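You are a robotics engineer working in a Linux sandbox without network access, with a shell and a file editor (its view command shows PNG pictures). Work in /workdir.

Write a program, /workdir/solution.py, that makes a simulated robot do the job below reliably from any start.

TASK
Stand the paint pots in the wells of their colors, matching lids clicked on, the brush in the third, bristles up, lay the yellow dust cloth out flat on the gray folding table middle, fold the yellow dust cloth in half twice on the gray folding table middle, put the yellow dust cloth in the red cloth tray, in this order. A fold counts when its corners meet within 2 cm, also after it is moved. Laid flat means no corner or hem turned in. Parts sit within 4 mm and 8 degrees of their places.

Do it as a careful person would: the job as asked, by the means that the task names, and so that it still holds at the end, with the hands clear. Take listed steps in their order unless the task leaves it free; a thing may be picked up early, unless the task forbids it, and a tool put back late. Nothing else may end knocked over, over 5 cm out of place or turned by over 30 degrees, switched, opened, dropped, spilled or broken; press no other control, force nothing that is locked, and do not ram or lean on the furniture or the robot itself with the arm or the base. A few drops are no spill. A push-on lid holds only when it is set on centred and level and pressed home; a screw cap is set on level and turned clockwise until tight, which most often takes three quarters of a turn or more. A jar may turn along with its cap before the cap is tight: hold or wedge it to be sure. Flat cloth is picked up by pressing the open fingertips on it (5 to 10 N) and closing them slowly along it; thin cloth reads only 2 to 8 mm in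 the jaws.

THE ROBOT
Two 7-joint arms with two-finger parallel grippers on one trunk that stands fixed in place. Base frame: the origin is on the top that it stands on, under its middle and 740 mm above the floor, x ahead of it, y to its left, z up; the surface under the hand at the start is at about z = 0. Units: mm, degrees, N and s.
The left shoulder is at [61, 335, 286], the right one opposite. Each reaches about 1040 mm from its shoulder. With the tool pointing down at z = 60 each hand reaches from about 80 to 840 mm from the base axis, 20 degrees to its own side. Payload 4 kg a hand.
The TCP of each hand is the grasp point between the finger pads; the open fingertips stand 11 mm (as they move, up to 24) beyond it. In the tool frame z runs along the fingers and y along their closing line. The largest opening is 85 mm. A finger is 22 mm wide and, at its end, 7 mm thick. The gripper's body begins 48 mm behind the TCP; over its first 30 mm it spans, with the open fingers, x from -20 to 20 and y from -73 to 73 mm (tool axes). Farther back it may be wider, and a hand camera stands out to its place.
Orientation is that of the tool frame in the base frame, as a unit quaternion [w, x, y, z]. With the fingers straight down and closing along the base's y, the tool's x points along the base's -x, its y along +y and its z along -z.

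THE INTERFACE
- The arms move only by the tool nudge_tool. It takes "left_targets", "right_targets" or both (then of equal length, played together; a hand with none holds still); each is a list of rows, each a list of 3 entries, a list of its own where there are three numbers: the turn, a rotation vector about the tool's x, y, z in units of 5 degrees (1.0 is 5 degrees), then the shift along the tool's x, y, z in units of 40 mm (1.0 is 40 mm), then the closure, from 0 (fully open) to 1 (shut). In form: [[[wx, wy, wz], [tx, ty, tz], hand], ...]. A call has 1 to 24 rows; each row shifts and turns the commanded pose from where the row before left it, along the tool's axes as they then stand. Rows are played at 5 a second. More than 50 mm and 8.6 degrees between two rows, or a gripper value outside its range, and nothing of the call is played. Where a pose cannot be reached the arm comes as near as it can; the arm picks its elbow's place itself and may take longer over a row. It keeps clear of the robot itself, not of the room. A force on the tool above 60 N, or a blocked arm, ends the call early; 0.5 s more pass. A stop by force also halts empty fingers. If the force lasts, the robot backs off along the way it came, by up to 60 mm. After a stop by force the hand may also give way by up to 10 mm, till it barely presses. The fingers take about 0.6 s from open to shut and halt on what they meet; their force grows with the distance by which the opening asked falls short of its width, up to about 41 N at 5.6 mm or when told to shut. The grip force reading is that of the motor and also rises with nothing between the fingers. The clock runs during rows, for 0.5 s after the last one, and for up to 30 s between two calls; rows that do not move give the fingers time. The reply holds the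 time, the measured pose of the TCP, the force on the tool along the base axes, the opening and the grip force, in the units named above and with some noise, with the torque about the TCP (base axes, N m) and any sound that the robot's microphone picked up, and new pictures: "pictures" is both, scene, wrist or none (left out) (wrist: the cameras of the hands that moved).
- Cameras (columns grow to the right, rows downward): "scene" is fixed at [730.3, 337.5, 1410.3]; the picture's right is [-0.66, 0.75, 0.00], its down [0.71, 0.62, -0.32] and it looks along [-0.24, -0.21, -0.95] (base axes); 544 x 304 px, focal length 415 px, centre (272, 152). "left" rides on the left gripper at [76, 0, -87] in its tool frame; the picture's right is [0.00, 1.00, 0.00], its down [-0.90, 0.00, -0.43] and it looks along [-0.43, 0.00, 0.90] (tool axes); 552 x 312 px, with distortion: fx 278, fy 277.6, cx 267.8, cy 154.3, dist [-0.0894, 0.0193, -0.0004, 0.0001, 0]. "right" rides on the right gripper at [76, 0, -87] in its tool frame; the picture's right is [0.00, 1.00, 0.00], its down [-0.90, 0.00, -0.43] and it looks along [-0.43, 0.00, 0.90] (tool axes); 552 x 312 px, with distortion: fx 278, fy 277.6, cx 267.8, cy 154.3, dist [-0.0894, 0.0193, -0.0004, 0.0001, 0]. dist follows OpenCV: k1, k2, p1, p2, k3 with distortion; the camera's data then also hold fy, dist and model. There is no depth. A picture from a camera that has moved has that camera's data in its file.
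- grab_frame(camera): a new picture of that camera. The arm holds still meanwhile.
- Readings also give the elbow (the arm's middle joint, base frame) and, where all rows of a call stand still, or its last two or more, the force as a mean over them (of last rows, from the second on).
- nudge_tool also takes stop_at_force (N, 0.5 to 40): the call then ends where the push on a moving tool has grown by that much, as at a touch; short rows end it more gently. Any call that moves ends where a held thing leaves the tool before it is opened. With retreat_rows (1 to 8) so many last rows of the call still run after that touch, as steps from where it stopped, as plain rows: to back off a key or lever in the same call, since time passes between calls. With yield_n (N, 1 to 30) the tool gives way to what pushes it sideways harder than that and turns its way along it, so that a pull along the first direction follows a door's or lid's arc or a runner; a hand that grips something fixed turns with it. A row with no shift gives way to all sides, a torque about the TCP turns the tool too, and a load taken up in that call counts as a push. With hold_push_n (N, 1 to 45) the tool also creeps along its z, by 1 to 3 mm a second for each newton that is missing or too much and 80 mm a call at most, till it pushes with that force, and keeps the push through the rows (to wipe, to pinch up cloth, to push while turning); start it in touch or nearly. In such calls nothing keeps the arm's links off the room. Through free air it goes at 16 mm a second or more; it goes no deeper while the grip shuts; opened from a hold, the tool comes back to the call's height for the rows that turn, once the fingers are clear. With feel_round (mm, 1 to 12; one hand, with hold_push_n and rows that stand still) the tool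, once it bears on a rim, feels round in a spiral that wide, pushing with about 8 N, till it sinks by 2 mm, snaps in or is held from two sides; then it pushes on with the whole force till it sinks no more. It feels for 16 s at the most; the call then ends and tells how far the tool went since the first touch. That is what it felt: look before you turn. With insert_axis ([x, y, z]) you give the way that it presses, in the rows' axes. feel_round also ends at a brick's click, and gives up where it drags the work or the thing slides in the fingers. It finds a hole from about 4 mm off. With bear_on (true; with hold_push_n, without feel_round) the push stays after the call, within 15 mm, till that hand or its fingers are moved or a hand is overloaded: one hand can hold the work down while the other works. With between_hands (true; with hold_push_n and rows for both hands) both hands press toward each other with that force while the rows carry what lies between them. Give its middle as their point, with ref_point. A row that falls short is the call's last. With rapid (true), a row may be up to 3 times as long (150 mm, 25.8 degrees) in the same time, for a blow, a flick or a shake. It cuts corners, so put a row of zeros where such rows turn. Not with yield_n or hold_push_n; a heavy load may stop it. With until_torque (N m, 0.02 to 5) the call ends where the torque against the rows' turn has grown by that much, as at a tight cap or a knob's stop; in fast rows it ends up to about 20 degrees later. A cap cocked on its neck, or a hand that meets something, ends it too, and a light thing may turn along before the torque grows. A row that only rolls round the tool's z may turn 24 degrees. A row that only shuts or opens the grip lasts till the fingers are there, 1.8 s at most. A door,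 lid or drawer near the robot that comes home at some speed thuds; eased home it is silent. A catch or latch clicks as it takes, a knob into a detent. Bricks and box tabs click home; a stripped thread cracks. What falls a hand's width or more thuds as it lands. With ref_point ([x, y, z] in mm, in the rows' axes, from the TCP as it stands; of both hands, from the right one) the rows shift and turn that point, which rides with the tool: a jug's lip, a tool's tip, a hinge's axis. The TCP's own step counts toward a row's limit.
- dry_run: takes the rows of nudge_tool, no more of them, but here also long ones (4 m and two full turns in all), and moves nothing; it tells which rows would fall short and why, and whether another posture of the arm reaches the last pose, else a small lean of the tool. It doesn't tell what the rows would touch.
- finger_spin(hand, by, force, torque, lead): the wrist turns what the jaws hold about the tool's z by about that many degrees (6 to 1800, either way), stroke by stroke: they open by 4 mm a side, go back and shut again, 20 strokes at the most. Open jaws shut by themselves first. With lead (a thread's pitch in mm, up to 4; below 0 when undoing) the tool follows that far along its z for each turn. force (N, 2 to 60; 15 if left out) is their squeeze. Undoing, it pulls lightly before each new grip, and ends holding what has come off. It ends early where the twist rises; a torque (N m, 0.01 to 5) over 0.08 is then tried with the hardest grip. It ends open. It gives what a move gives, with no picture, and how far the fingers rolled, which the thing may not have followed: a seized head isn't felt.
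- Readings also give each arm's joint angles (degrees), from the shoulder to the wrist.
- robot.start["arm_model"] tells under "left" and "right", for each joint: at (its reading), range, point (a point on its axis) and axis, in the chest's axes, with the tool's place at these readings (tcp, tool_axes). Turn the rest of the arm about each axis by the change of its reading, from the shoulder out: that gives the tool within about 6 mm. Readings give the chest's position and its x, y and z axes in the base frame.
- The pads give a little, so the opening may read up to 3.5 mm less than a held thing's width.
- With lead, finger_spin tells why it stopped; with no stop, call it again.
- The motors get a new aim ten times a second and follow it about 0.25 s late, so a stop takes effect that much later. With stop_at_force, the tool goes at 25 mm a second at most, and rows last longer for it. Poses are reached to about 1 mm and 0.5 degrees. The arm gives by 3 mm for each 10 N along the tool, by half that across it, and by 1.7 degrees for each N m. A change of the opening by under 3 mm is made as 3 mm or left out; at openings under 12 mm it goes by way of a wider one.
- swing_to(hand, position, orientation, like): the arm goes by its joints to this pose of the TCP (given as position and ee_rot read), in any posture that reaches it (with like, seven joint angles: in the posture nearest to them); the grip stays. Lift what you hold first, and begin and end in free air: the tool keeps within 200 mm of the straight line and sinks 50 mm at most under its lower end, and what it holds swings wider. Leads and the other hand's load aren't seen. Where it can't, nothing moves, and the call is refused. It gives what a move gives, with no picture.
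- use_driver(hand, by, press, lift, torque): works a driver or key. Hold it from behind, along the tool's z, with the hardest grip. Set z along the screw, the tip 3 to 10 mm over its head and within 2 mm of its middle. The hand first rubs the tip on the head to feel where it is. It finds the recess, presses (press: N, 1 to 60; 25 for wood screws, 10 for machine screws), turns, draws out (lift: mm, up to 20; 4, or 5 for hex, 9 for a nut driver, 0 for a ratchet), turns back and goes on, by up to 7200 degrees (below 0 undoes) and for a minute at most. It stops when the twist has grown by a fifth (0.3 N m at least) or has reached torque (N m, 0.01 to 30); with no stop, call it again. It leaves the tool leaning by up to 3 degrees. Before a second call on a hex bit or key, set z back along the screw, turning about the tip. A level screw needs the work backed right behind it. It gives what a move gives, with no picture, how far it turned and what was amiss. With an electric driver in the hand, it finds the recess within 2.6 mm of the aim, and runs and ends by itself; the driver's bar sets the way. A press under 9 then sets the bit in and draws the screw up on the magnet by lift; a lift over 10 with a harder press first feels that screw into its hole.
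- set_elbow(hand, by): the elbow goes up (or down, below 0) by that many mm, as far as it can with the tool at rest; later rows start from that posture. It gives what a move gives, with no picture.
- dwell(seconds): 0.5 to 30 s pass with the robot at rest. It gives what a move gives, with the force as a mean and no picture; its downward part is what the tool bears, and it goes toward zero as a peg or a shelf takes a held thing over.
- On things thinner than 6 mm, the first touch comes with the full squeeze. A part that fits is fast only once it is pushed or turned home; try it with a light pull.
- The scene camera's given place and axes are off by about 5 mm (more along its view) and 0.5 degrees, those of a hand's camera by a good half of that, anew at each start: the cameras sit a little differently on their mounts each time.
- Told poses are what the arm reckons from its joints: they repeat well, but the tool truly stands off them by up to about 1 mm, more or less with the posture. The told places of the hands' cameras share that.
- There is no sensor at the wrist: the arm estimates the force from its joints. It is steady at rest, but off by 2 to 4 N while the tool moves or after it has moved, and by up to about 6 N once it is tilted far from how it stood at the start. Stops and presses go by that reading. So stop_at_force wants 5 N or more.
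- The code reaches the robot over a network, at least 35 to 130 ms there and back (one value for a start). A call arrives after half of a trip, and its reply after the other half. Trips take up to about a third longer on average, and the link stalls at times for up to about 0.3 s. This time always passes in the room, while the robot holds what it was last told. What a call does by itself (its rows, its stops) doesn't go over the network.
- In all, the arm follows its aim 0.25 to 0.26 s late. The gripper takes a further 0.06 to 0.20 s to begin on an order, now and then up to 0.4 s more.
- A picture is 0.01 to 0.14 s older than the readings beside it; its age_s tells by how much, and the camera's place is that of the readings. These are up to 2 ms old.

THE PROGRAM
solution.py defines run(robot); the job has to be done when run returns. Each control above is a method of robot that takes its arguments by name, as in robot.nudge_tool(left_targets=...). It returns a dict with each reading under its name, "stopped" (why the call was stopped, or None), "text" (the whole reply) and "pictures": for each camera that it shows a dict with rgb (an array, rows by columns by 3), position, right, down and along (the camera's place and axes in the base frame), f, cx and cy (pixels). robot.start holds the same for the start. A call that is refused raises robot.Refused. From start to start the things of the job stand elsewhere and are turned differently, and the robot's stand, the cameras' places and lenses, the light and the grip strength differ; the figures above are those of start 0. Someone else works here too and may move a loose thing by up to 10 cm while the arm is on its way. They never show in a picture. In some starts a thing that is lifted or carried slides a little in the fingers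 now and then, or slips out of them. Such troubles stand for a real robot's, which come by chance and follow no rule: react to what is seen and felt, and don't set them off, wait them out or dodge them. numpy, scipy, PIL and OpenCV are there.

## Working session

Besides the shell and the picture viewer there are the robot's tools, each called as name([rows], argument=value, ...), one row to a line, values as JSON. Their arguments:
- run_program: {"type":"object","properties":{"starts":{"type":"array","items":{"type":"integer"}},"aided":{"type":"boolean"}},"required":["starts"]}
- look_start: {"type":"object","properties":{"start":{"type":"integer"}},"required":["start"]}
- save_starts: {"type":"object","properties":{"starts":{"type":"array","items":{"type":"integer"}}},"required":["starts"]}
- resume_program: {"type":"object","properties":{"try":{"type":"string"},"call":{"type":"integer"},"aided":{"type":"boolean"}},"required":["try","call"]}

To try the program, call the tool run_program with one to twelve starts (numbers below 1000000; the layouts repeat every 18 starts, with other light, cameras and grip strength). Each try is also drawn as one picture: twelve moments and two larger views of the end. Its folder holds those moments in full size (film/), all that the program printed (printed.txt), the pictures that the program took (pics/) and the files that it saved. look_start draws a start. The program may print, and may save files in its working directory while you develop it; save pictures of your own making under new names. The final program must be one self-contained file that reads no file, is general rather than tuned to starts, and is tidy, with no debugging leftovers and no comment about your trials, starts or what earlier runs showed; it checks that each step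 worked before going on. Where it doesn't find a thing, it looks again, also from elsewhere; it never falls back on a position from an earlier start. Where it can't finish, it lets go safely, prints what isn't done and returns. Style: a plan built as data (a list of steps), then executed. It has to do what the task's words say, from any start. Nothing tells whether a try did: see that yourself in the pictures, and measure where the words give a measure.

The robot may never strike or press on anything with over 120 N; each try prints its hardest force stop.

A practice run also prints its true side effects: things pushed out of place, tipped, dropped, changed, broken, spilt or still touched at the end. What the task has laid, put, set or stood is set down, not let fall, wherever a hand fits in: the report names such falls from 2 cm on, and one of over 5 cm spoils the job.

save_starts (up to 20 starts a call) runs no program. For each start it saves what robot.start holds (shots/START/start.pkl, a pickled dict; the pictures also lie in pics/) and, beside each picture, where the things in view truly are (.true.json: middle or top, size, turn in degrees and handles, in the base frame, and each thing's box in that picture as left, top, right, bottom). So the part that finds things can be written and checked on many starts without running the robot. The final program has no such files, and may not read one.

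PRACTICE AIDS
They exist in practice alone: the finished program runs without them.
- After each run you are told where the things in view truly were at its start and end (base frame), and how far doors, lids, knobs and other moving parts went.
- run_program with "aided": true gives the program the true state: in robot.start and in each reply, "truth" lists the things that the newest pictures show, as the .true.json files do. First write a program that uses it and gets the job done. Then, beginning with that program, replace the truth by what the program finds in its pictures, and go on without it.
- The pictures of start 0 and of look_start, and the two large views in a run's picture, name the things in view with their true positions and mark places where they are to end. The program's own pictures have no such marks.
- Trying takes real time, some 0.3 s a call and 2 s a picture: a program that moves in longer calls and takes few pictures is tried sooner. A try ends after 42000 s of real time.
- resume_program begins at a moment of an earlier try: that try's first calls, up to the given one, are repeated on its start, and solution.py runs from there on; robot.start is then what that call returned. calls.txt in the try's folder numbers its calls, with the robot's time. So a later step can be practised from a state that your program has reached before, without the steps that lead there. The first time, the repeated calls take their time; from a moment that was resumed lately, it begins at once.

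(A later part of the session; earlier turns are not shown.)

```bash
cd /workdir; cat src/g_cloth.py
```

```text
# ---------------------------------------------------------------- handling the cloth
# Most moves with the cloth are of one kind: pinch it, let it hang, glide it onto the table and let go.
# Held by two corners it spreads out. Held by the ends of its middle line it falls in half, corner on corner.

MIDDLE_SIZE = 400.0
ROBOT_BLOCKS = [block((0, 0), (0, 0), 50, 60), block((0, 0), (42, 0), 32, 110),
                block((61, 335), (61, 335), 54, 300), block((61, -335), (61, -335), 54, 300)]


@dataclasses.dataclass
class Grip:
    """A place to pinch: the fingers close along the heading, give or take the play in degrees."""
    xy: np.ndarray
    heading: float
    opening: float
    play: float = 0.0
    height: float = 2.0
    upright: float = 12.0       # the lean that costs one
    slant: float = None         # at a corner: from the heading to the line that halves the corner


@dataclasses.dataclass
class Hold:
    """How the cloth hangs from its grips, and how it is to lie behind them when it has landed."""
    grips: list
    span: float                 # between the hands
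    drop: float                 # from the fingertips down to the hem
    lead: float                 # of the cloth ahead of the hands
    width: float
    body: float = None          # held by an edge or a corner: the heading from there into the cloth
    lean: tuple = (0.0,)        # of the fingers, in the last keys
    strict: float = 12.0        # the miss of that lean that costs one
    rear: tuple = (0.0, 0.0)    # toward the side that had better trail, as long as the cost of its leading
    stray: float = 25.0         # the cost of landing wholly outside the table's middle
    nearest: float = 0.0        # the least x that is sought for the middle of the landed cloth
    then: object = None         # from a flight to the holds that may come next, the likeliest first
    after: object = None        # from a flight to the further cost of how it leaves the cloth
    EXACT = 0                   # in so many last keys the lean has to be the wished one

    @property
    def length(self):
        return self.drop + self.lead

    @property
    def glide(self):
        """Rows of distance ahead and height of the fingertips that lay the cloth out behind them, hem first."""
        drop = self.drop
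        return np.array([(0, drop + 18), (70, drop - 22), (drop / 2 + 58, drop / 2), (drop + 14, 32), (drop + 36, 18)])


class Lay(Hold):
    """A hold by an edge. Its glide ends straight down, so that the held hem lands ahead, and with a stroke onward."""
    OVER, SLANT, PULL, LEAN, EXACT = 28.0, -4.0, 2.8, 28.0, 2

    @property
    def length(self):
        return self.drop + self.lead + 20

    @property
    def glide(self):
        drop, end = self.drop, self.drop + 32
        return np.vstack([super().glide[:3], (drop + 10, self.OVER + 16), (end, self.OVER),
                          (end + self.SLANT, 10), (end + self.SLANT, 5), (end + 35, 5)])


@dataclasses.dataclass
class Flight:
    """A planned move: each hand's grip and its keys from the pinch on, and how the cloth lands."""
    cost: float
    hold: Hold
    grips: dict
    keys: dict
    course: float
    shape: np.ndarray           # the landed cloth's corners, the two by the hands first

    def part(self, first, last=None):
        return [keys[first:last] for keys in self.keys.values()]


class ClothHandler:
    """Plans and makes single moves with the cloth."""

    def __init__(self, scene):
        self.scene, self.body = scene, scene.body

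    # ------------------------------------------------------------ planning

    @staticmethod
    def pinch_ways(hand, grip):
        """The ways down onto a grip, with their costs."""
        ways, costs = [], []
        for turn in (0.0, -grip.play, grip.play)[:3 if grip.play else 1]:
            for yaw in hand.yaws(grip.xy, grip.heading + 90 + turn):
                for lean in (0, -4, 4, -10, 10, -20, 20):
                    low = tip_pose(grip.xy + heading(yaw) * lean * 0.4, grip.height + abs(lean) * 0.17, yaw,
                                   heading(yaw) * lean, grip.opening)
                    ways.append([moved(low, dz=SAFE_HEIGHT), moved(low, dz=40), low])
                    costs.append((turn / 15) ** 2 + (lean / grip.upright) ** 2)
        return np.array(ways), np.array(costs)

    def pinches(self, grips, keep=3):
        """The cheapest ways to take the grips, no two alike in their wrists' turns: (cost, {hand: (grip, pose)})."""
        body, found = self.body, []
        for hands in itertools.permutations(body.hands):
            options = [self.pinch_ways(hand, grip) for hand, grip in zip(hands, grips)]
            options += [(np.array([[body.rest_pose(hands[1])] * 3]), 0.0)] * (2 - len(grips))
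            trials = [Rehearsal(hand, ways, body.blocks(), steps=1) for hand, (ways, _) in zip(hands, options)]
            costs = [trial.cost + extra for trial, (_, extra) in zip(trials, options)]
            picks = np.array(list(itertools.product(*[np.argsort(cost)[:10] for cost in costs])))
            gaps = gap_between(trials[0].balls[picks[:, 0]], COARSE_RADII, trials[1].balls[picks[:, 1]], COARSE_RADII)
            total = sum(cost[pick] for cost, pick in zip(costs, picks.T)) + 2 * tightest(gaps, 10, 45)
            seen = []
            for i in np.argsort(total):
                lows = np.array([trial.ways[pick, -1] for trial, pick in zip(trials, picks[i])])
                if total[i] < FORBIDDEN and all(abs(lows[:, 3] - other).max() > 90 for other in seen):
                    seen.append(lows[:, 3])
                    found.append((float(total[i]), dict(zip(hands, zip(grips, lows)))))
        return sorted(found, key=lambda option: option[0])[:keep]

    def ease(self, grips):
        """The cost of taking these grips."""
        return min([FORBIDDEN] + [cost for cost, _ in self.pinches(grips, 1)])

    def outside(self, corners):
        """The share of a rectangle that lies outside the table's middle."""
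        u, v = (share.reshape(-1, 1) for share in np.meshgrid(*[np.linspace(0.03, 0.97, 12)] * 2))
        points = corners[..., :1, :] + u * (corners[..., 1:2, :] - corners[..., :1, :]) \
            + v * (corners[..., 3:, :] - corners[..., :1, :])
        return np.clip((abs(points - self.scene.middle).max(-1) - MIDDLE_SIZE / 2) / 24 + 0.5, 0, 1).mean(-1)

    def room(self, points):
        """How far these places on the table are from the robot and from all that stands there."""
        tray = self.scene.tray
        beside = (abs(spun(points - tray.xy, -tray.yaw)) - (tray.LENGTH / 2, tray.WIDTH / 2)).max(-1)
        return np.minimum(plan_gap(points, np.array(ROBOT_BLOCKS + self.body.things())).min(-1), beside)

    def landings(self, hold):
        """Places to land the cloth on: rows of cost, the hands' last x and y, and their course; and the cloth's corners."""
        shifts = np.array([(x, y) for x in range(-40, 161, 20) for y in range(-120, 121, 30)], float)
        centres = np.maximum(self.scene.middle, (hold.nearest, -math.inf)) + shifts
        along, aside = np.linspace(20 - hold.glide[-1, 0], hold.lead + 6, 21), np.linspace(-0.5, 0.5, 17) * hold.width
        swept = np.array([*itertools.product(along, aside[::8]), *itertools.product(along[::10], aside)])
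        rows, corners = [], []
        for course in range(-180, 180, 15):
            ends = centres + heading(course) * (hold.length / 2 - hold.lead)
            shapes = centres[:, None] + rectangle((0, 0), course, hold.length, hold.width)
            cost = hold.stray * self.outside(shapes) + (shifts ** 2).sum(1) / 130 ** 2 \
                + 2 * squeeze(self.room(ends[:, None] + spun(swept, course)).min(1), 4, 25)
            best = np.argsort(cost)[[0, 1, 2, 4, 7, 11, 17, 25]]
            rows.append(np.c_[cost[best], ends[best], np.full(len(best), course)]), corners.append(shapes[best])
        rows, corners = np.vstack(rows), np.vstack(corners)
        return rows[rows[:, 0] < FORBIDDEN], corners[rows[:, 0] < FORBIDDEN]

    @staticmethod
    def ways(hold, taken, ends, courses):
        """For each landing, each hand's keys from the pinch to the end of the glide, and how far the cloth turns."""
        glide, places = hold.glide, np.array([grip.xy for grip, _ in taken.values()])
        centre = places.mean(0)
        line = bearing(places[0] - places[-1]) if len(places) == 2 else hold.body + 90
        if hold.body is None:
            turns = wrap(courses - line - 90, 180)
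        else:
            ahead = line + 90 + 180 * (abs(wrap(line + 90 - hold.body)) < 90)
            turns = wrap(courses - ahead)
        onward = np.array([heading(course) for course in courses])
        shares = np.r_[0, 0, 0.33, 0.67, [1] * (1 + len(glide))]
        ways = {}
        for (hand, (grip, low)), side in zip(taken.items(), (1, -1) if len(places) == 2 else (0,)):
            half = np.array([[heading(line + turn * share) * side for share in shares] for turn in turns])
            keys = np.zeros(half.shape[:2] + (7,))
            keys[:, :, :2] = centre + (ends - onward * glide[-1, 0] - centre)[:, None] * shares[:, None] + half * hold.span / 2
            keys[:, 5:, :2] += onward[:, None] * glide[:, :1]
            keys[:, 0, :2] = grip.xy
            keys[:, :, 2] = np.r_[max(min(110.0, hold.drop / 2), tip_of(low)[2]), [hold.drop + 45] * 4, glide[:, 1]]
            twist = 0.0
            if grip.slant is not None:
                twist = wrap(bearing(-heading(line) * side - heading(ahead)) - grip.heading - grip.slant)
            keys[:, :, 3] = low[3] + turns[:, None] * shares + twist * np.r_[0, 0.5, [1] * (3 + len(glide))]
            ways[hand] = keys
        wishes = onward[:, None] * np.r_[[0] * (len(shares) - len(hold.lean)), hold.lean][:, None]
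        leans = easy_leans({hand: keys[:, :, :3].reshape(-1, 3) for hand, keys in ways.items()}, wishes.reshape(-1, 2))
        for hand, (grip, low) in taken.items():
            keys = ways[hand]
            misses, last = leans[hand].reshape(wishes.shape) - wishes, len(shares) - hold.EXACT
            misses[:, last:] *= np.maximum(0, 1 - 6 / (np.linalg.norm(misses[:, last:], axis=2, keepdims=True) + 1e-9))
            keys[:, :, 4:6] = wishes + misses
            keys[:, 0, 4:6] = (keys[:, 0, 4:6] + low[4:6]) / 2
            ways[hand] = np.concatenate([np.tile(low, (len(turns), 1, 1)), by_tips(keys)], 1)
        return ways, turns

    def flights(self, hold, pinches=None):
        """The flights that can be made with a hold, the easiest first."""
        pinches = pinches or self.pinches(hold.grips)
        rows, shapes = self.landings(hold) if pinches else ((), ())
        flights = []
        for cost, taken in pinches if len(rows) else ():
            ways, turns = self.ways(hold, taken, rows[:, 1:3], rows[:, 3])
            total = cost + rows[:, 0] + (turns / 120) ** 2 \
                + np.maximum(0, np.array([heading(angle) for angle in rows[:, 3] - turns]) @ hold.rear)
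            easy, onward = np.ones(len(rows), bool), np.array([heading(course) for course in rows[:, 3]])
            for hand, keys in ways.items():
                leans = (keys[:, -len(hold.lean):, 4:6] * onward[:, None]).sum(2)
                total += (((leans - hold.lean) / hold.strict) ** 2).mean(1)
                if hold.EXACT:
                    total += 1.5 * np.maximum(leans[:, -1], 0) + np.linalg.norm(keys[:, -1, 4:6], axis=1) / 3
                azimuth = np.degrees(np.arctan2(*(keys[:, :, 1::-1] - hand.model.shoulder[1::-1]).transpose(2, 0, 1)))
                easy &= abs(keys[:, :, 3] - azimuth).max(1) < 185
            ranks = ((rows[:, 3] == rows[:, 3:]) & (total < total[:, None])).sum(1)
            picks = np.flatnonzero(easy)[np.argsort((total + 0.8 * ranks)[easy])[:52]]
            strains = self.body.rate({hand: keys[picks] for hand, keys in ways.items()}) if len(picks) else ()
            flights += [(Flight(total[i] + strain, hold, {hand: grip for hand, (grip, _) in taken.items()},
                                {hand: keys[i] for hand, keys in ways.items()}, rows[i, 3], shapes[i]), strain)
                        for i, strain in zip(picks, strains)]
        flights.sort(key=lambda pair: pair[0].cost)
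        for flight, strain in flights[:3] if flights and flights[0][0].cost >= FORBIDDEN else ():
            eased, flight.keys = self.body.polish(flight.keys, np.r_[[0.02] * (len(hold.glide) + 4), 0.1, 0.3])
            flight.cost += eased - strain
        return sorted((flight for flight, _ in flights if flight.cost < FORBIDDEN), key=lambda flight: flight.cost)

    def plan(self, hold):
        """The best flight for a hold, with a view to the move that is to follow it; or None."""
        tried = []
        for flight in self.flights(hold):
            if flight.cost >= min([FORBIDDEN] + [other.cost - 0.3 for other in tried]) or len(tried) == 16:
                break
            if all(abs(flight.shape - other.shape).max() > 45 for other in tried):
                flight.cost += hold.after(flight) if hold.after else 0
                if hold.then:
                    flight.cost += min(FORBIDDEN / 2, max(self.ease(following.grips) for following in hold.then(flight)))
                tried.append(flight)
        tried.sort(key=lambda flight: flight.cost)
        best = None
        for flight in tried[:5]:
            if best and best.cost < flight.cost + 1.5:
                break
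            if hold.then and flight.cost < FORBIDDEN / 2:
                following = self.flights(hold.then(flight)[0])
                flight.cost += min(following[0].cost, FORBIDDEN / 4) * 0.7 if following else FORBIDDEN / 2
            best = flight if not best or flight.cost < best.cost else best
        return best

    # ------------------------------------------------------------ moving

    def hover(self, lows):
        """Brings the fingertips just over these poses; a hand with none keeps out of the way."""
        body = self.body
        body.travel({hand: moved(lows[hand], dz=SAFE_HEIGHT) if hand in lows else body.rest_pose(hand) for hand in body.hands})
        body.play_out(Path(*lows).to(*[moved(low, dz=14) for low in lows.values()]))

    def press(self, hands, force):
        """Sets the hovering fingertips on the cloth."""
        self.body.play_out(Path(*hands).up(-13, rows=2))
        self.body.play(Path(*hands).wait(4), hold_push_n=force)

    def slide_jaws(self, hands, openings, force, stroke=(0.0, 0.0)):
        """Opens or closes the fingers step by step while their tips stay pressed on the cloth.

        The tips reach out as they close, and the hand makes room for that a row late, so that the push never drops."""
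        path, step = Path(*hands), np.array(stroke) / len(openings)
        rises = 0.6 * np.diff(tip_reach(np.r_[hands[0].aim[6], openings]))
        for opening, rise in zip(openings, rises if rises.sum() < 0 else np.r_[0.3, rises]):
            path.to(*[moved(p, step, rise, opening) for p in path.ends()])
        self.body.play(path.wait(2) if step.any() else path, hold_push_n=force)

    def rise_to(self, hands, height, speed):
        self.body.play_out(Path(*hands).to(*[moved(hand.aim, dz=height - tip_of(hand.aim)[2]) for hand in hands], speed=speed))

    def pinch(self, flight, force):
        """Pinches the cloth up and lifts it a little; gives the thickness in each of the hold's grips."""
        hands, opening = list(flight.keys), flight.hold.grips[0].opening
        self.hover({hand: keys[0] for hand, keys in flight.keys.items()})
        self.press(hands, force)
        self.slide_jaws(hands, [*np.linspace(opening, 14, max(2, round(opening / 16)))[1:], 0.0], force)
        self.rise_to(hands, 26, 60)
        return np.array([hand.opening for hand in hands])

    def put_back(self, flight, opening):
        """Undoes a pinch: the fingers draw the cloth flat again as they open."""
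        hands = list(flight.keys)
        self.rise_to(hands, 4, 60)
        self.body.play(Path(*hands).wait(3), hold_push_n=7)
        self.slide_jaws(hands, np.linspace(14, opening, round(opening / 14)), 7)
        self.rise_to(hands, 35, 90)

    def hang(self, flight):
        """Lifts the pinched cloth and draws the hands apart, a hem till it is taut. The rest of the flight keeps that span."""
        hands, wide = list(flight.keys), [keys[2] for keys in flight.keys.values()]
        slack = max(0.0, flight.hold.span - apart(flight.hold.grips[0].xy, flight.hold.grips[-1].xy))
        line = unit((tip_of(wide[0]) - tip_of(wide[-1]))[:2])

        def widened(by):
            return [moved(p, side * line * by / 2) for p, side in zip(wide, (1, -1))]

        def tension():
            return float((hands[-1].force - hands[0].force)[:2] @ line / 2)

        self.body.play_out(Path(*hands).through(flight.part(1, 2), 130).through([[p] for p in widened(-slack)], 190).wait(1))
        if len(hands) < 2:
            return
        gain = -min(slack, 16) * isinstance(flight.hold, Lay)
        if slack + gain > 8 and self.body.play(Path(*hands).to(*widened(gain), speed=14), stop_at_force=12):
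            gain = apart(*[tip_of(hand.pose) for hand in hands]) - flight.hold.span - 8
        if isinstance(flight.hold, Lay):
            for gain in np.arange(gain, min(gain + 37, 21), 4):
                self.body.play_out(Path(*hands).to(*widened(gain)).wait(3))
                if tension() > Lay.PULL:
                    break
        self.change_span(flight, gain)

    def change_span(self, flight, gain):
        """Fits the rest of a flight to the span that the cloth has allowed. With a much shorter one it is planned anew."""
        first, second = flight.part(2)
        lines = (first - second)[:, :2] / np.linalg.norm((first - second)[:, :2], axis=1, keepdims=True)
        first[:, :2] += lines * gain / 2
        second[:, :2] -= lines * gain / 2
        if gain < -14:
            taken = {hand: (flight.grips[hand], keys[0]) for hand, keys in flight.keys.items()}
            others = self.flights(dataclasses.replace(flight.hold, span=flight.hold.span + gain), [(0.0, taken)])
            if not others:
                raise Trouble("the cloth is held too short to be laid out")
            flight.keys, flight.course, flight.shape = others[0].keys, others[0].course, others[0].shape

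    def glide(self, flight):
        """Lets the pinched cloth hang, and lays it out behind the hands."""
        hands = list(flight.keys)
        self.hang(flight)
        self.body.play_out(Path(*hands).through(flight.part(2, 7), 190).wait(4))
        self.body.play_out(Path(*hands).through(flight.part(7, 9), 150).through(flight.part(9, 11), 90))

    def let_go(self, flight):
        """Lets go of a crease and draws the fingers off it."""
        path = Path(*flight.keys).grip(36, 2).wait(1)
        self.body.play_out(path.to(*[moved(p, heading(flight.course) * 40, 30) for p in path.ends()], speed=80).up(70))

    def set_down(self, flight):
        """Lands the held hem. The fingers open, pressed on it, as they stroke onward, and so draw the pinches flat."""
        hands, landed = list(flight.keys), [moved(keys[-2], dz=np.linalg.norm(keys[-2, 4:6]) * 0.17) for keys in flight.keys.values()]
        self.body.play_out(Path(*hands).through(flight.part(-3, -2), 60).to(*landed, speed=60).wait(1))
        self.body.play(Path(*hands).wait(4), hold_push_n=9)
        self.slide_jaws(hands, np.linspace(12, 44, 5), 9, heading(flight.course) * np.diff(flight.hold.glide[-2:, 0]))
        self.body.play_out(Path(*hands).up(30, speed=90).up(70))

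    def pat(self, spots, outward, height=2.0, sweep=0.0):
        """Presses the cloth flat with the shut fingertips, spot after spot. They sweep outward so far before they press."""
        body, options = self.body, []
        for hand in body.hands:
            ways, costs = [], []
            for yaw, lean, aside in itertools.product(hand.yaws(spots[0], bearing(outward) + 90), (0, -10, 10, -20, 20), (0, -5, 5)):
                lows = [tip_pose(spot, height + abs(aside) * 0.19, yaw, outward * lean + across(outward) * aside)
                        for spot in (spots[0], spots[-1])]
                first = moved(lows[0], -outward * sweep)
                ways.append([moved(first, dz=SAFE_HEIGHT), first, *lows, moved(lows[1], dz=SAFE_HEIGHT)])
                costs.append((lean / 14) ** 2 + (aside / 4) ** 2 + abs(yaw - hand.aim[3]) / 180)
            costs = body.rate({hand: np.array(ways)}) + costs
            options.append((costs.min() + (hand is body.right), hand, ways[np.argmin(costs)]))
        cost, hand, way = min(options, key=lambda option: option[0])
        if cost >= FORBIDDEN:
            for part in np.array_split(spots, 2) if len(spots) > 2 else ():
                self.pat(part, outward, height, sweep)
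            return
        body.travel({other: way[0] if other is hand else body.rest_pose(other) for other in body.hands})
        path = Path(hand)
        for low in np.linspace(way[2], way[3], len(spots)):
            first = moved(low, -outward * sweep)
            body.play_out(path.to(moved(first, dz=26)).through([[moved(first, dz=3), moved(low, dz=3)]], 60))
            body.play(Path(hand).wait(5), hold_push_n=14)
            path = Path(hand).to(moved(low, dz=26))
        body.play_out(path.up(100))

    def drag(self, corners, goal):
        """Slides a folded cloth, with the open fingertips pressed on its middle, till its corners lie at the goal."""
        hand, start, end = self.body.left, corners.mean(0), goal.mean(0)
        diagonal = bearing(corners[3] - corners[1])
        shares, ways, costs = np.linspace(0, 1, 7), [], []
        least = wrap(bearing(goal[3] - goal[1]) - diagonal)
        for bow, late, yaw, lean, whole in itertools.product((0, 0.12, -0.1, -0.2), (0.0, 0.35), hand.yaws(start, diagonal, 45),
                                                             (0, -8, 8, -16, 16), (least, least + 360)[:1 + (least < -90)]):
            places = start + np.outer(shares, end - start) + np.outer(np.sin(np.pi * shares ** 0.7), across(end - start) * bow)
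            turns = whole * np.clip((shares - late) / 0.6, 0, 1)
            room = self.room(np.array([place + spun(corners - start, turn) for place, turn in zip(places, turns)]))
            ways.append([pose(place, 7 + abs(lean) * 0.17, yaw + turn, heading(yaw + turn) * lean, 80) for place, turn in zip(places, turns)])
            costs.append(abs(bow) * 8 + abs(lean) / 4 + late + abs(whole) / 90 + abs(wrap(yaw - diagonal - 90, 180)) / 20
                         + 3 * np.minimum(squeeze(room[1:].min(), 0, 30), 20))
        ways = by_tips(ways)
        costs = self.body.rate({hand: ways}) + costs
        if costs.min() >= FORBIDDEN:
            raise Trouble("no way to slide the cloth")
        way = ways[np.argmin(costs)]
        self.hover({hand: way[0]})
        self.press([hand], 9)
        self.body.play(Path(hand).through([way[1:] + np.eye(7)[2] * (hand.aim[2] - way[0, 2])], 90).wait(1), hold_push_n=9)
        self.body.play_out(Path(hand).up(30, speed=80).up(70))
```

```bash
cd /workdir; cat src/e_parts.py
```

```text
# ---------------------------------------------------------------- looking about

SURVEY = (((430, 330), 450, 0), ((640, 300), 450, 0), ((540, 20), 430, -20))
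FURTHER = (((560, 440), 340, 30), ((700, 160), 340, -10), ((340, 400), 340, 20), ((400, 130), 340, -20),
           ((700, 420), 340, 10), ((480, -120), 380, -40), ((260, 60), 400, -20))
HALF_TABLE = np.array([540.0, 450.0])


class Scene:
    """What the left hand's camera has shown of the table and the things on it."""

    def __init__(self, body):
        self.body, self.hand = body, body.left
        self.mount, self.gray = np.zeros(6), None
        self.holder, self.tray = Holder(), Tray()
        self.parts = {part.name: part for part in (
            Pot("cream pot", "cream"), Pot("green pot", "green"), Lid("cream lid", "cream"), Lid("green lid", "green"),
            Brush("brush", "handle"))}
        self.seated, self.heap, self.middle = [], [], None
        body.things = self.blocks

    def blocks(self, without=()):
        things = [thing for thing in (self.holder, self.tray, *self.parts.values()) if thing not in without]
        return [piece for thing in things if thing.xy is not None for piece in thing.blocks] + self.heap

    def shoot(self, hand=None):
        hand = hand or self.hand
        picture = self.body.robot.grab_frame(camera=hand.side)["pictures"][hand.side]
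        view = View(picture, hand.opening, self.mount * (hand is self.hand), np.ones(3) if self.gray is None else self.gray)
        if self.gray is None:
            colours = view.plan(0, view.place, 150, 5)[1].reshape(-1, 3)
            shade, red, blue = np.median(colours, 0)
            self.gray = np.exp(shade + np.array([red, 0, blue]))
            view.balance(self.gray)
        return view

    def look(self, xy, height, yaw=None, tilt=CAMERA_TILT, ahead=0.0):
        """A picture from above with this place so far ahead of its middle, taken in an easy pose near the one asked for."""
        hand = self.hand
        yaw = hand.outward(xy) / 2 if yaw is None else yaw
        options = np.array(list(itertools.product((0, -25, 25, -50, 50, -80, 80), (0, -8, 8, -16, 16, -24), (0, -40))))
        poses = np.array([view_pose(xy[:2] - heading(yaw + turn) * ahead, height + lower, yaw + turn, tilt + more)
                          for turn, more, lower in options])
        costs = self.body.rate({hand: poses[:, None]}) + ((options / [50, 12, 40]) ** 2).sum(1)
        self.body.travel({hand: poses[np.argmin(costs)]})
        self.body.play(Path(hand).wait(1))
        return self.shoot()

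    def follow_holder(self, view):
        seen = self.holder.find(view)
        for part in self.seated if seen else ():
            part.xy = self.holder.well(part.colour)
        return seen

    def assign(self, parts, views, near, reach, foot=0.0):
        """Seeks these parts round a place, no two of them on one spot; gives those that were found."""
        grid = np.mgrid[-reach:reach:4.0, -reach:reach:4.0].reshape(2, -1).T + near[:2]
        taken = [piece for thing in (self.holder, *self.parts.values()) if thing not in parts and thing.xy is not None
                 and not (foot and thing is self.holder) for piece in thing.blocks]
        grid = grid[plan_gap(grid, np.array(taken)).min(1) > 6] if taken else grid
        options = [[(score, xy) for score, xy in sightings(part, views, grid, foot) if score > part.LEAST_MATCH]
                   + [(0.0, None)] for part in parts]

        def worth(choice):
            places = [xy for _, xy in choice if xy is not None]
            return sum(score for score, _ in choice) - any(apart(a, b) < 32 for a, b in itertools.combinations(places, 2))

        found = []
        for part, (_, xy) in zip(parts, max(itertools.product(*options), key=worth)):
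            if xy is not None:
                part.xy, part.foot = xy, foot
                found.append(part)
        return found

    def mark_heap(self, views):
        """Notes where the crumpled cloth lies, to keep clear of it."""
        cells = np.zeros((0, 2))
        for view in views:
            grid, colours, seen = view.plan(10, (320, 80), 360, 6)
            cells = np.vstack([cells, grid[opened((likeness(colours, "yellow") > 0.4) & seen, 1)]])
        spots, counts = np.unique(np.round(cells / 45) * 45, axis=0, return_counts=True)
        self.heap = [block(xy, xy, 20, 35) for xy in spots[counts > 30]]

    def survey(self):
        """Finds the table's edges and all that stands on it, and learns how the camera sits."""
        body, parts = self.body, list(self.parts.values())
        body.travel({self.hand: view_pose(*SURVEY[0]), body.right: body.rest_pose(body.right)})
        views, calibrated = [], False
        for count, spot in enumerate(SURVEY + FURTHER, 1):
            views.append(self.look(*spot))
            for box in (self.holder, self.tray):
                if box.xy is None or apart(box.xy, views[-1].place) < 200:
                    box.find(views[-1], views[-1].place, 400)
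            if count < len(SURVEY) or self.holder.xy is None:
                continue
            if not calibrated:
                calibrated = self.calibrate()
                for view in views:
                    view.mount(self.mount)
            edges = table_edge(views, 0, (100, 480)), table_edge(views, 1, (280, 680))
            if len(self.assign(parts, views, np.array([520, 200]), 420)) == len(parts) and None not in edges \
                    and self.tray.xy is not None:
                break
        if self.holder.xy is None or None in edges:
            raise Trouble("the pot holder or the table's edges were not found")
        self.middle = np.array(edges) - HALF_TABLE
        body.table = table_top(edges[1])
        self.mark_heap(views)

    def calibrate(self):
        """Learns how the camera sits from pictures of the holder from four sides."""
        views = []
        for yaw, height, tilt in ((-100, 250, 20), (-10, 240, 25), (80, 250, 20), (10, 250, 5)):
            views.append(self.look(self.holder.xy, height, yaw, tilt))
            self.holder.find(views[-1])
        mount, miss = self.holder.calibrate(views)
        if miss < 1.5:
            self.mount = mount
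            views[-1].mount(mount)
            self.holder.find(views[-1])
        return miss < 1.5

    def seek(self, part):
        """Looks for a loose part: where it was last known, and then all over the table."""
        views, was = [], part.xy
        for spot in (((was, 330),) if was is not None else ()) + SURVEY + FURTHER:
            views.append(self.look(*spot))
            if apart(views[-1].place, self.holder.xy) < 160:
                self.follow_holder(views[-1])
            loose = [other for other in self.parts.values() if other not in self.seated
                     and (other is part or other.xy is not None and apart(other.xy, views[-1].place) < 200)]
            for foot in (0.0, self.holder.TOP):
                near, reach = (self.holder.xy, 100) if foot else (views[-1].place, 400)
                if part in self.assign([part] if foot else loose, views[-1:], near, reach, foot):
                    return
        raise Trouble(f"the {part.name} was not found")


# ---------------------------------------------------------------- handling pots, lids and the brush

class PartHandler:
    """The left hand's work with things that stand."""

    def __init__(self, scene):
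        self.scene, self.body, self.hand = scene, scene.body, scene.hand
        self.grasp = None                                   # the held part's foot and axis, in the tool's axes

    @staticmethod
    def held_at(part, xy, foot, yaw, lean, room=0.0):
        """The hand's pose when the part stands so in its fingers, which are open by some room."""
        p = tip_pose(xy, foot + part.GRIP + 11 * math.sin(math.radians(abs(lean))), yaw, heading(yaw) * lean, part.WIDTH)
        return moved(p, heading(yaw) * math.tan(math.radians(lean)) * min(12.0, (part.HEIGHT - part.GRIP) / 2),
                     opening=min(FULL_OPEN, part.WIDTH + room))

    def seat(self, part):
        """Where a part belongs: the place, the height of the rim that it has to pass, and that of its underside."""
        holder = self.scene.holder
        if isinstance(part, Lid):
            return self.pot_of(part).xy, holder.FLOOR + Pot.HEIGHT, holder.FLOOR + Pot.HEIGHT - Lid.DEPTH
        return holder.well(part.colour), holder.TOP, holder.FLOOR

    def pot_of(self, lid):
        return self.scene.parts[f"{lid.colour} pot"]

    def others(self, part):
        return self.scene.blocks([part, self.pot_of(part)] if isinstance(part, Lid) else [part])

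    def holds(self, part):
        """The cheapest way to hold a part from where it stands to its seat: two headings and a lean."""
        hand, leans, row = self.hand, (0, -7, 7, -14, 14, -22, 22, -30, 30), self.scene.holder.yaw
        goal, _, floor = self.seat(part)
        picks = hand.outward(part.xy) + np.arange(-135, 136, 15)
        places = np.array([yaw + turn for yaw in hand.yaws(goal, row) for turn in (0, -20, 20)])
        costs = []
        for xy, foot, yaws, room, back in ((part.xy, part.foot, picks, 26, 0), (goal, floor, places, 14, 45)):
            lows = [self.held_at(part, xy, foot, yaw, lean, room) for lean in leans for yaw in yaws]
            ways = [[moved(low, -heading(low[3]) * back, 110 - back), moved(low, dz=25), low] for low in lows]
            costs.append(Rehearsal(hand, ways, [self.body.table] + self.others(part), steps=1).cost.reshape(len(leans), -1))
        total = costs[0][:, :, None] + costs[1][:, None] + (np.array(leans)[:, None, None] / 7) ** 2 \
            + ((picks[:, None] - places) / 120) ** 2 + ((picks[:, None] - hand.aim[3]) / 150) ** 2 \
            + (wrap(places - row) / 25) ** 2
        lean, pick, place = np.unravel_index(np.argmin(total), total.shape)
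        if total.min() >= FORBIDDEN:
            raise Trouble(f"no way to hold the {part.name}")
        return picks[pick], places[place], leans[lean]

    def still_there(self, part, within):
        """Measures a part that stands under the hand; tells whether it was near where it was thought to be."""
        view, was = self.scene.shoot(), part.xy
        place, share = part.fit(view, part.place)
        if share < 0.55 and self.scene.assign([part], [view], was, 140, part.foot):
            place, share = part.fit(view, part.place)
        if share < 0.45:
            raise Trouble(f"the {part.name} is not where it was")
        part.xy = place[:2]
        return apart(part.xy, was) < within

    def pick(self, part):
        """Closes the fingers on a part; gives the heading with which to set it down."""
        body, hand = self.body, self.hand
        for _ in range(4):
            yaw, end_yaw, lean = self.holds(part)

            def low(room=26):
                return self.held_at(part, part.xy, part.foot, yaw, lean, room)

            body.travel({hand: moved(low(FULL_OPEN), dz=max(105, part.HEIGHT + 35) - part.GRIP)})
            if not self.still_there(part, 12):
                continue
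            body.play(Path(hand).to(moved(low(), dz=part.HEIGHT - part.GRIP + 14)).wait(1))
            if not self.still_there(part, 8):
                continue
            body.play(Path(hand).to(moved(low(), dz=part.HEIGHT - part.GRIP + 6)))
            if body.play(Path(hand).to(low(), speed=25), stop_at_force=12) or not self.still_there(part, 3):
                body.play(Path(hand).up(part.HEIGHT + 20, speed=120))
                continue
            body.play(Path(hand).grip(part.WIDTH - part.SQUEEZE, 2).wait(2))
            if abs(hand.opening - part.WIDTH) > 3:
                raise Trouble(f"the fingers missed the {part.name}")
            self.note_grasp(part.place)
            return end_yaw
        raise Trouble(f"the {part.name} could not be reached")

    def note_grasp(self, place):
        upward = Rotation.from_rotvec(place[3:], degrees=True).apply((0, 0, 1))
        self.grasp = np.array([place[:3] - self.hand.pose[:3], upward]) @ axes_of(self.hand.pose)

    def held_place(self):
        foot, upward = self.grasp @ axes_of(self.hand.pose).T
        tilt = unit(np.cross((0, 0, 1), upward)) * math.degrees(math.acos(min(1.0, upward[2])))
        return np.r_[self.hand.pose[:3] + foot, tilt]

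    def upright_at(self, xy, foot, yaw):
        """The pose with this heading in which the held part stands upright at a place."""
        axes = Rotation.from_rotvec(-self.held_place()[3:], degrees=True).as_matrix() @ axes_of(self.hand.pose)
        turn = yaw - pose_of(np.zeros(3), axes, yaw, 0)[3]
        axes = Rotation.from_rotvec((0, 0, turn), degrees=True).as_matrix() @ axes
        return pose_of(np.r_[xy, foot] - axes @ self.grasp[0], axes, yaw, self.hand.aim[6])

    def carry(self, part, hover, foot):
        """Takes the held part, low and round the other things, to a pose in which its underside is this high."""
        start, ways, extra = self.hand.aim, [], []
        side, lifted = np.r_[unit(across(hover - start)), np.zeros(5)], self.held_place()[2] + 20
        for low, bow in itertools.product((24, 52, 88, 124), (0, -50, 50, -100, 100, -160, 160)):
            keys = start + np.outer([0, 0, 0.35, 0.7, 1, 1], hover - start) + np.outer([0, 0, bow, bow, 0, 0], side)
            keys[1:5, 2] = hover[2] - foot + np.maximum(low, [lifted, lifted, foot, foot])
            ways.append(keys), extra.append(low / 30 + abs(bow) / 80)
        ways, others = np.array(ways), np.array(self.scene.blocks([part]))
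        steps = ways[:, 1:-1, None] + np.diff(ways[:, 1:], axis=1)[:, :, None] * np.linspace(0, 1, 9)[:, None]
        steps = steps.reshape(len(ways), -1, 7)
        above = steps[..., 2:3] - hover[2] + foot - others[:, 5]
        room = np.maximum(plan_gap(steps, others) - part.WIDTH / 2, above * 0.7)
        cost = Rehearsal(self.hand, ways, [self.body.table, *others], from_here=True).cost + extra \
            + 3 * squeeze(room.min((1, 2)), 6, 20)
        way = ways[np.argmin(cost) if cost.min() < FORBIDDEN else -7]
        self.move(part, Path(self.hand).to(way[1], speed=90).through([way[2:]], 130).wait(1))

    def move(self, part, path):
        if self.body.play(path) or self.hand.opening < part.WIDTH - 3:
            part.xy, part.foot = self.hand.pose[:2], 0.0
            raise Trouble(f"the {part.name} slipped from the fingers")

    def sight(self, part):
        """Measures, in one picture, how the part lies in the fingers and where its seat is; tells whether the seat showed."""
        scene, axes = self.scene, axes_of(self.hand.pose)
        view, was = scene.shoot(), self.held_place()
        slides = [np.r_[axes[:, i] * size, 0, 0, 0] for i, size in enumerate((4, 0.3, 4))]
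        place, share = part.fit(view, was, np.array(slides[::2] + [slides[1], np.r_[0, 0, 0, axes[:, 1] * 2]]), search=(3, 5.4))
        if share > 0.45:
            change = place - was
            change[3:] *= np.linalg.norm(change[3:]) > 2.5
            self.note_grasp(was + change * (0.5 if np.linalg.norm(change) < 2 else 1))
        seen = scene.follow_holder(view)
        if isinstance(part, Lid):
            pot = self.pot_of(part)
            place, share = pot.fit(view, pot.place, hidden=scene.holder.TOP - scene.holder.FLOOR)
            seen = share > 0.5
            pot.xy = place[:2] if seen else pot.xy
        return seen

    def insert(self, part, yaw):
        """Lowers the held part onto its seat, looking anew each time that it stops on the rim."""
        body, hand = self.body, self.hand
        for offset in ((0, 0), (0, 0), (0, 0), (1.2, 0), (-1.2, 0), (0, 1.2), (0, -1.2)):
            goal, rim, floor = self.seat(part)
            self.carry(part, self.upright_at(goal - heading(yaw) * (part.WIDTH / 2 + 20), rim + 30, yaw), rim + 30)
            if not self.sight(part):
                self.move(part, Path(hand).up(130).wait(1))
                self.sight(part)
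                continue
            if apart(goal, self.seat(part)[0]) > 10:
                continue
            goal = self.seat(part)[0] + offset
            self.move(part, Path(hand).to(self.upright_at(goal, rim + 22, yaw), speed=110)
                      .to(self.upright_at(goal, rim + 5, yaw), speed=70).wait(1))
            body.heard = ""
            for _ in range(2):
                body.play(Path(hand).to(self.upright_at(goal, floor - 4, yaw), speed=20), stop_at_force=6)
                body.play(Path(hand).wait(1))
                if self.held_place()[2] < floor + (rim - floor) * 0.55 or "snap" in body.heard:
                    return
                if self.held_place()[2] < rim + 1.5:
                    break
            self.move(part, Path(hand).up(14, speed=70))
        raise Trouble(f"the {part.name} does not go into its place")

    def release(self, part):
        self.body.play(Path(self.hand).grip(part.WIDTH + 14, 2).wait(1))
        self.body.play(Path(self.hand).up(max(60, part.HEIGHT - part.GRIP + 20), speed=120).wait(1))
        self.grasp = None

    def click_home(self, lid):
        """Presses on the middle of a lid, harder and harder, till it snaps."""
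        body, hand = self.body, self.hand
        top = tip_pose(lid.xy, lid.foot + lid.HEIGHT + 7, hand.aim[3], hand.aim[4:6])
        body.play(Path(hand).grip(0, 2).to(top, speed=120))
        body.play(Path(hand).up(-14, speed=20), stop_at_force=8)
        for force in (20, 33, 45):
            if "snap" not in body.heard:
                body.play(Path(hand).wait(8), hold_push_n=force)
        if "snap" not in body.heard:
            body.play(Path(hand).up(-2.5, rows=4).wait(2))
        body.play(Path(hand).up(20, speed=50).up(45).grip(lid.WIDTH + 14, 2))
        return "snap" in body.heard

    def sits(self, part):
        """Whether a picture shows the part on its seat."""
        view = self.scene.shoot()
        place, share = part.fit(view, part.place, hidden=self.scene.holder.TOP - part.foot)
        self.scene.follow_holder(view)
        return share > 0.4 and apart(place, self.scene.holder.well(part.colour)) < 3.5

    def put_down(self, part):
        """Stands a part that is still held on a free spot of the table."""
        spots = self.scene.holder.xy + np.mgrid[-200:61:20, 100:301:20].reshape(2, -1).T
        spot = spots[np.argmax(np.minimum(plan_gap(spots, np.array(self.scene.blocks([part]))).min(1), 80))]
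        self.carry(part, self.upright_at(spot, 30, self.hand.aim[3]), 30)
        self.body.play(Path(self.hand).up(-45, speed=25), stop_at_force=6)
        part.xy, part.foot = spot, 0.0

    def fit_in(self, name):
        """Takes a part to its seat; raises Trouble where several tries have failed."""
        scene, hand, part = self.scene, self.hand, self.scene.parts[name]
        if isinstance(part, Lid) and self.pot_of(part) not in scene.seated:
            raise Trouble("its pot is not in the well")
        for attempt in range(5):
            try:
                if attempt or part.xy is None:
                    self.recover(part)
                self.insert(part, self.pick(part))
                part.xy, _, part.foot = self.seat(part)
                self.release(part)
                if isinstance(part, Lid) and "snap" not in self.body.heard and not self.click_home(part):
                    raise Trouble("the lid did not click")
                if not self.sits(part):
                    raise Trouble(f"the {name} does not sit in its place")
                scene.seated.append(part)
                return
            except Trouble as trouble:
                print(f"{name}: {trouble}")
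                if self.grasp is not None and hand.opening > part.WIDTH - 2.5:
                    with contextlib.suppress(Trouble):
                        self.put_down(part)
                self.release(part)
        raise Trouble("all tries failed")

    def recover(self, part):
        """Finds a part again, on its seat or elsewhere."""
        if part.xy is not None and part.foot > 1:
            view = self.scene.look(part.xy, 240)
            self.scene.follow_holder(view)
            if part.fit(view, part.place, hidden=self.scene.holder.TOP - part.foot)[1] > 0.55:
                return
        self.scene.seek(part)
```

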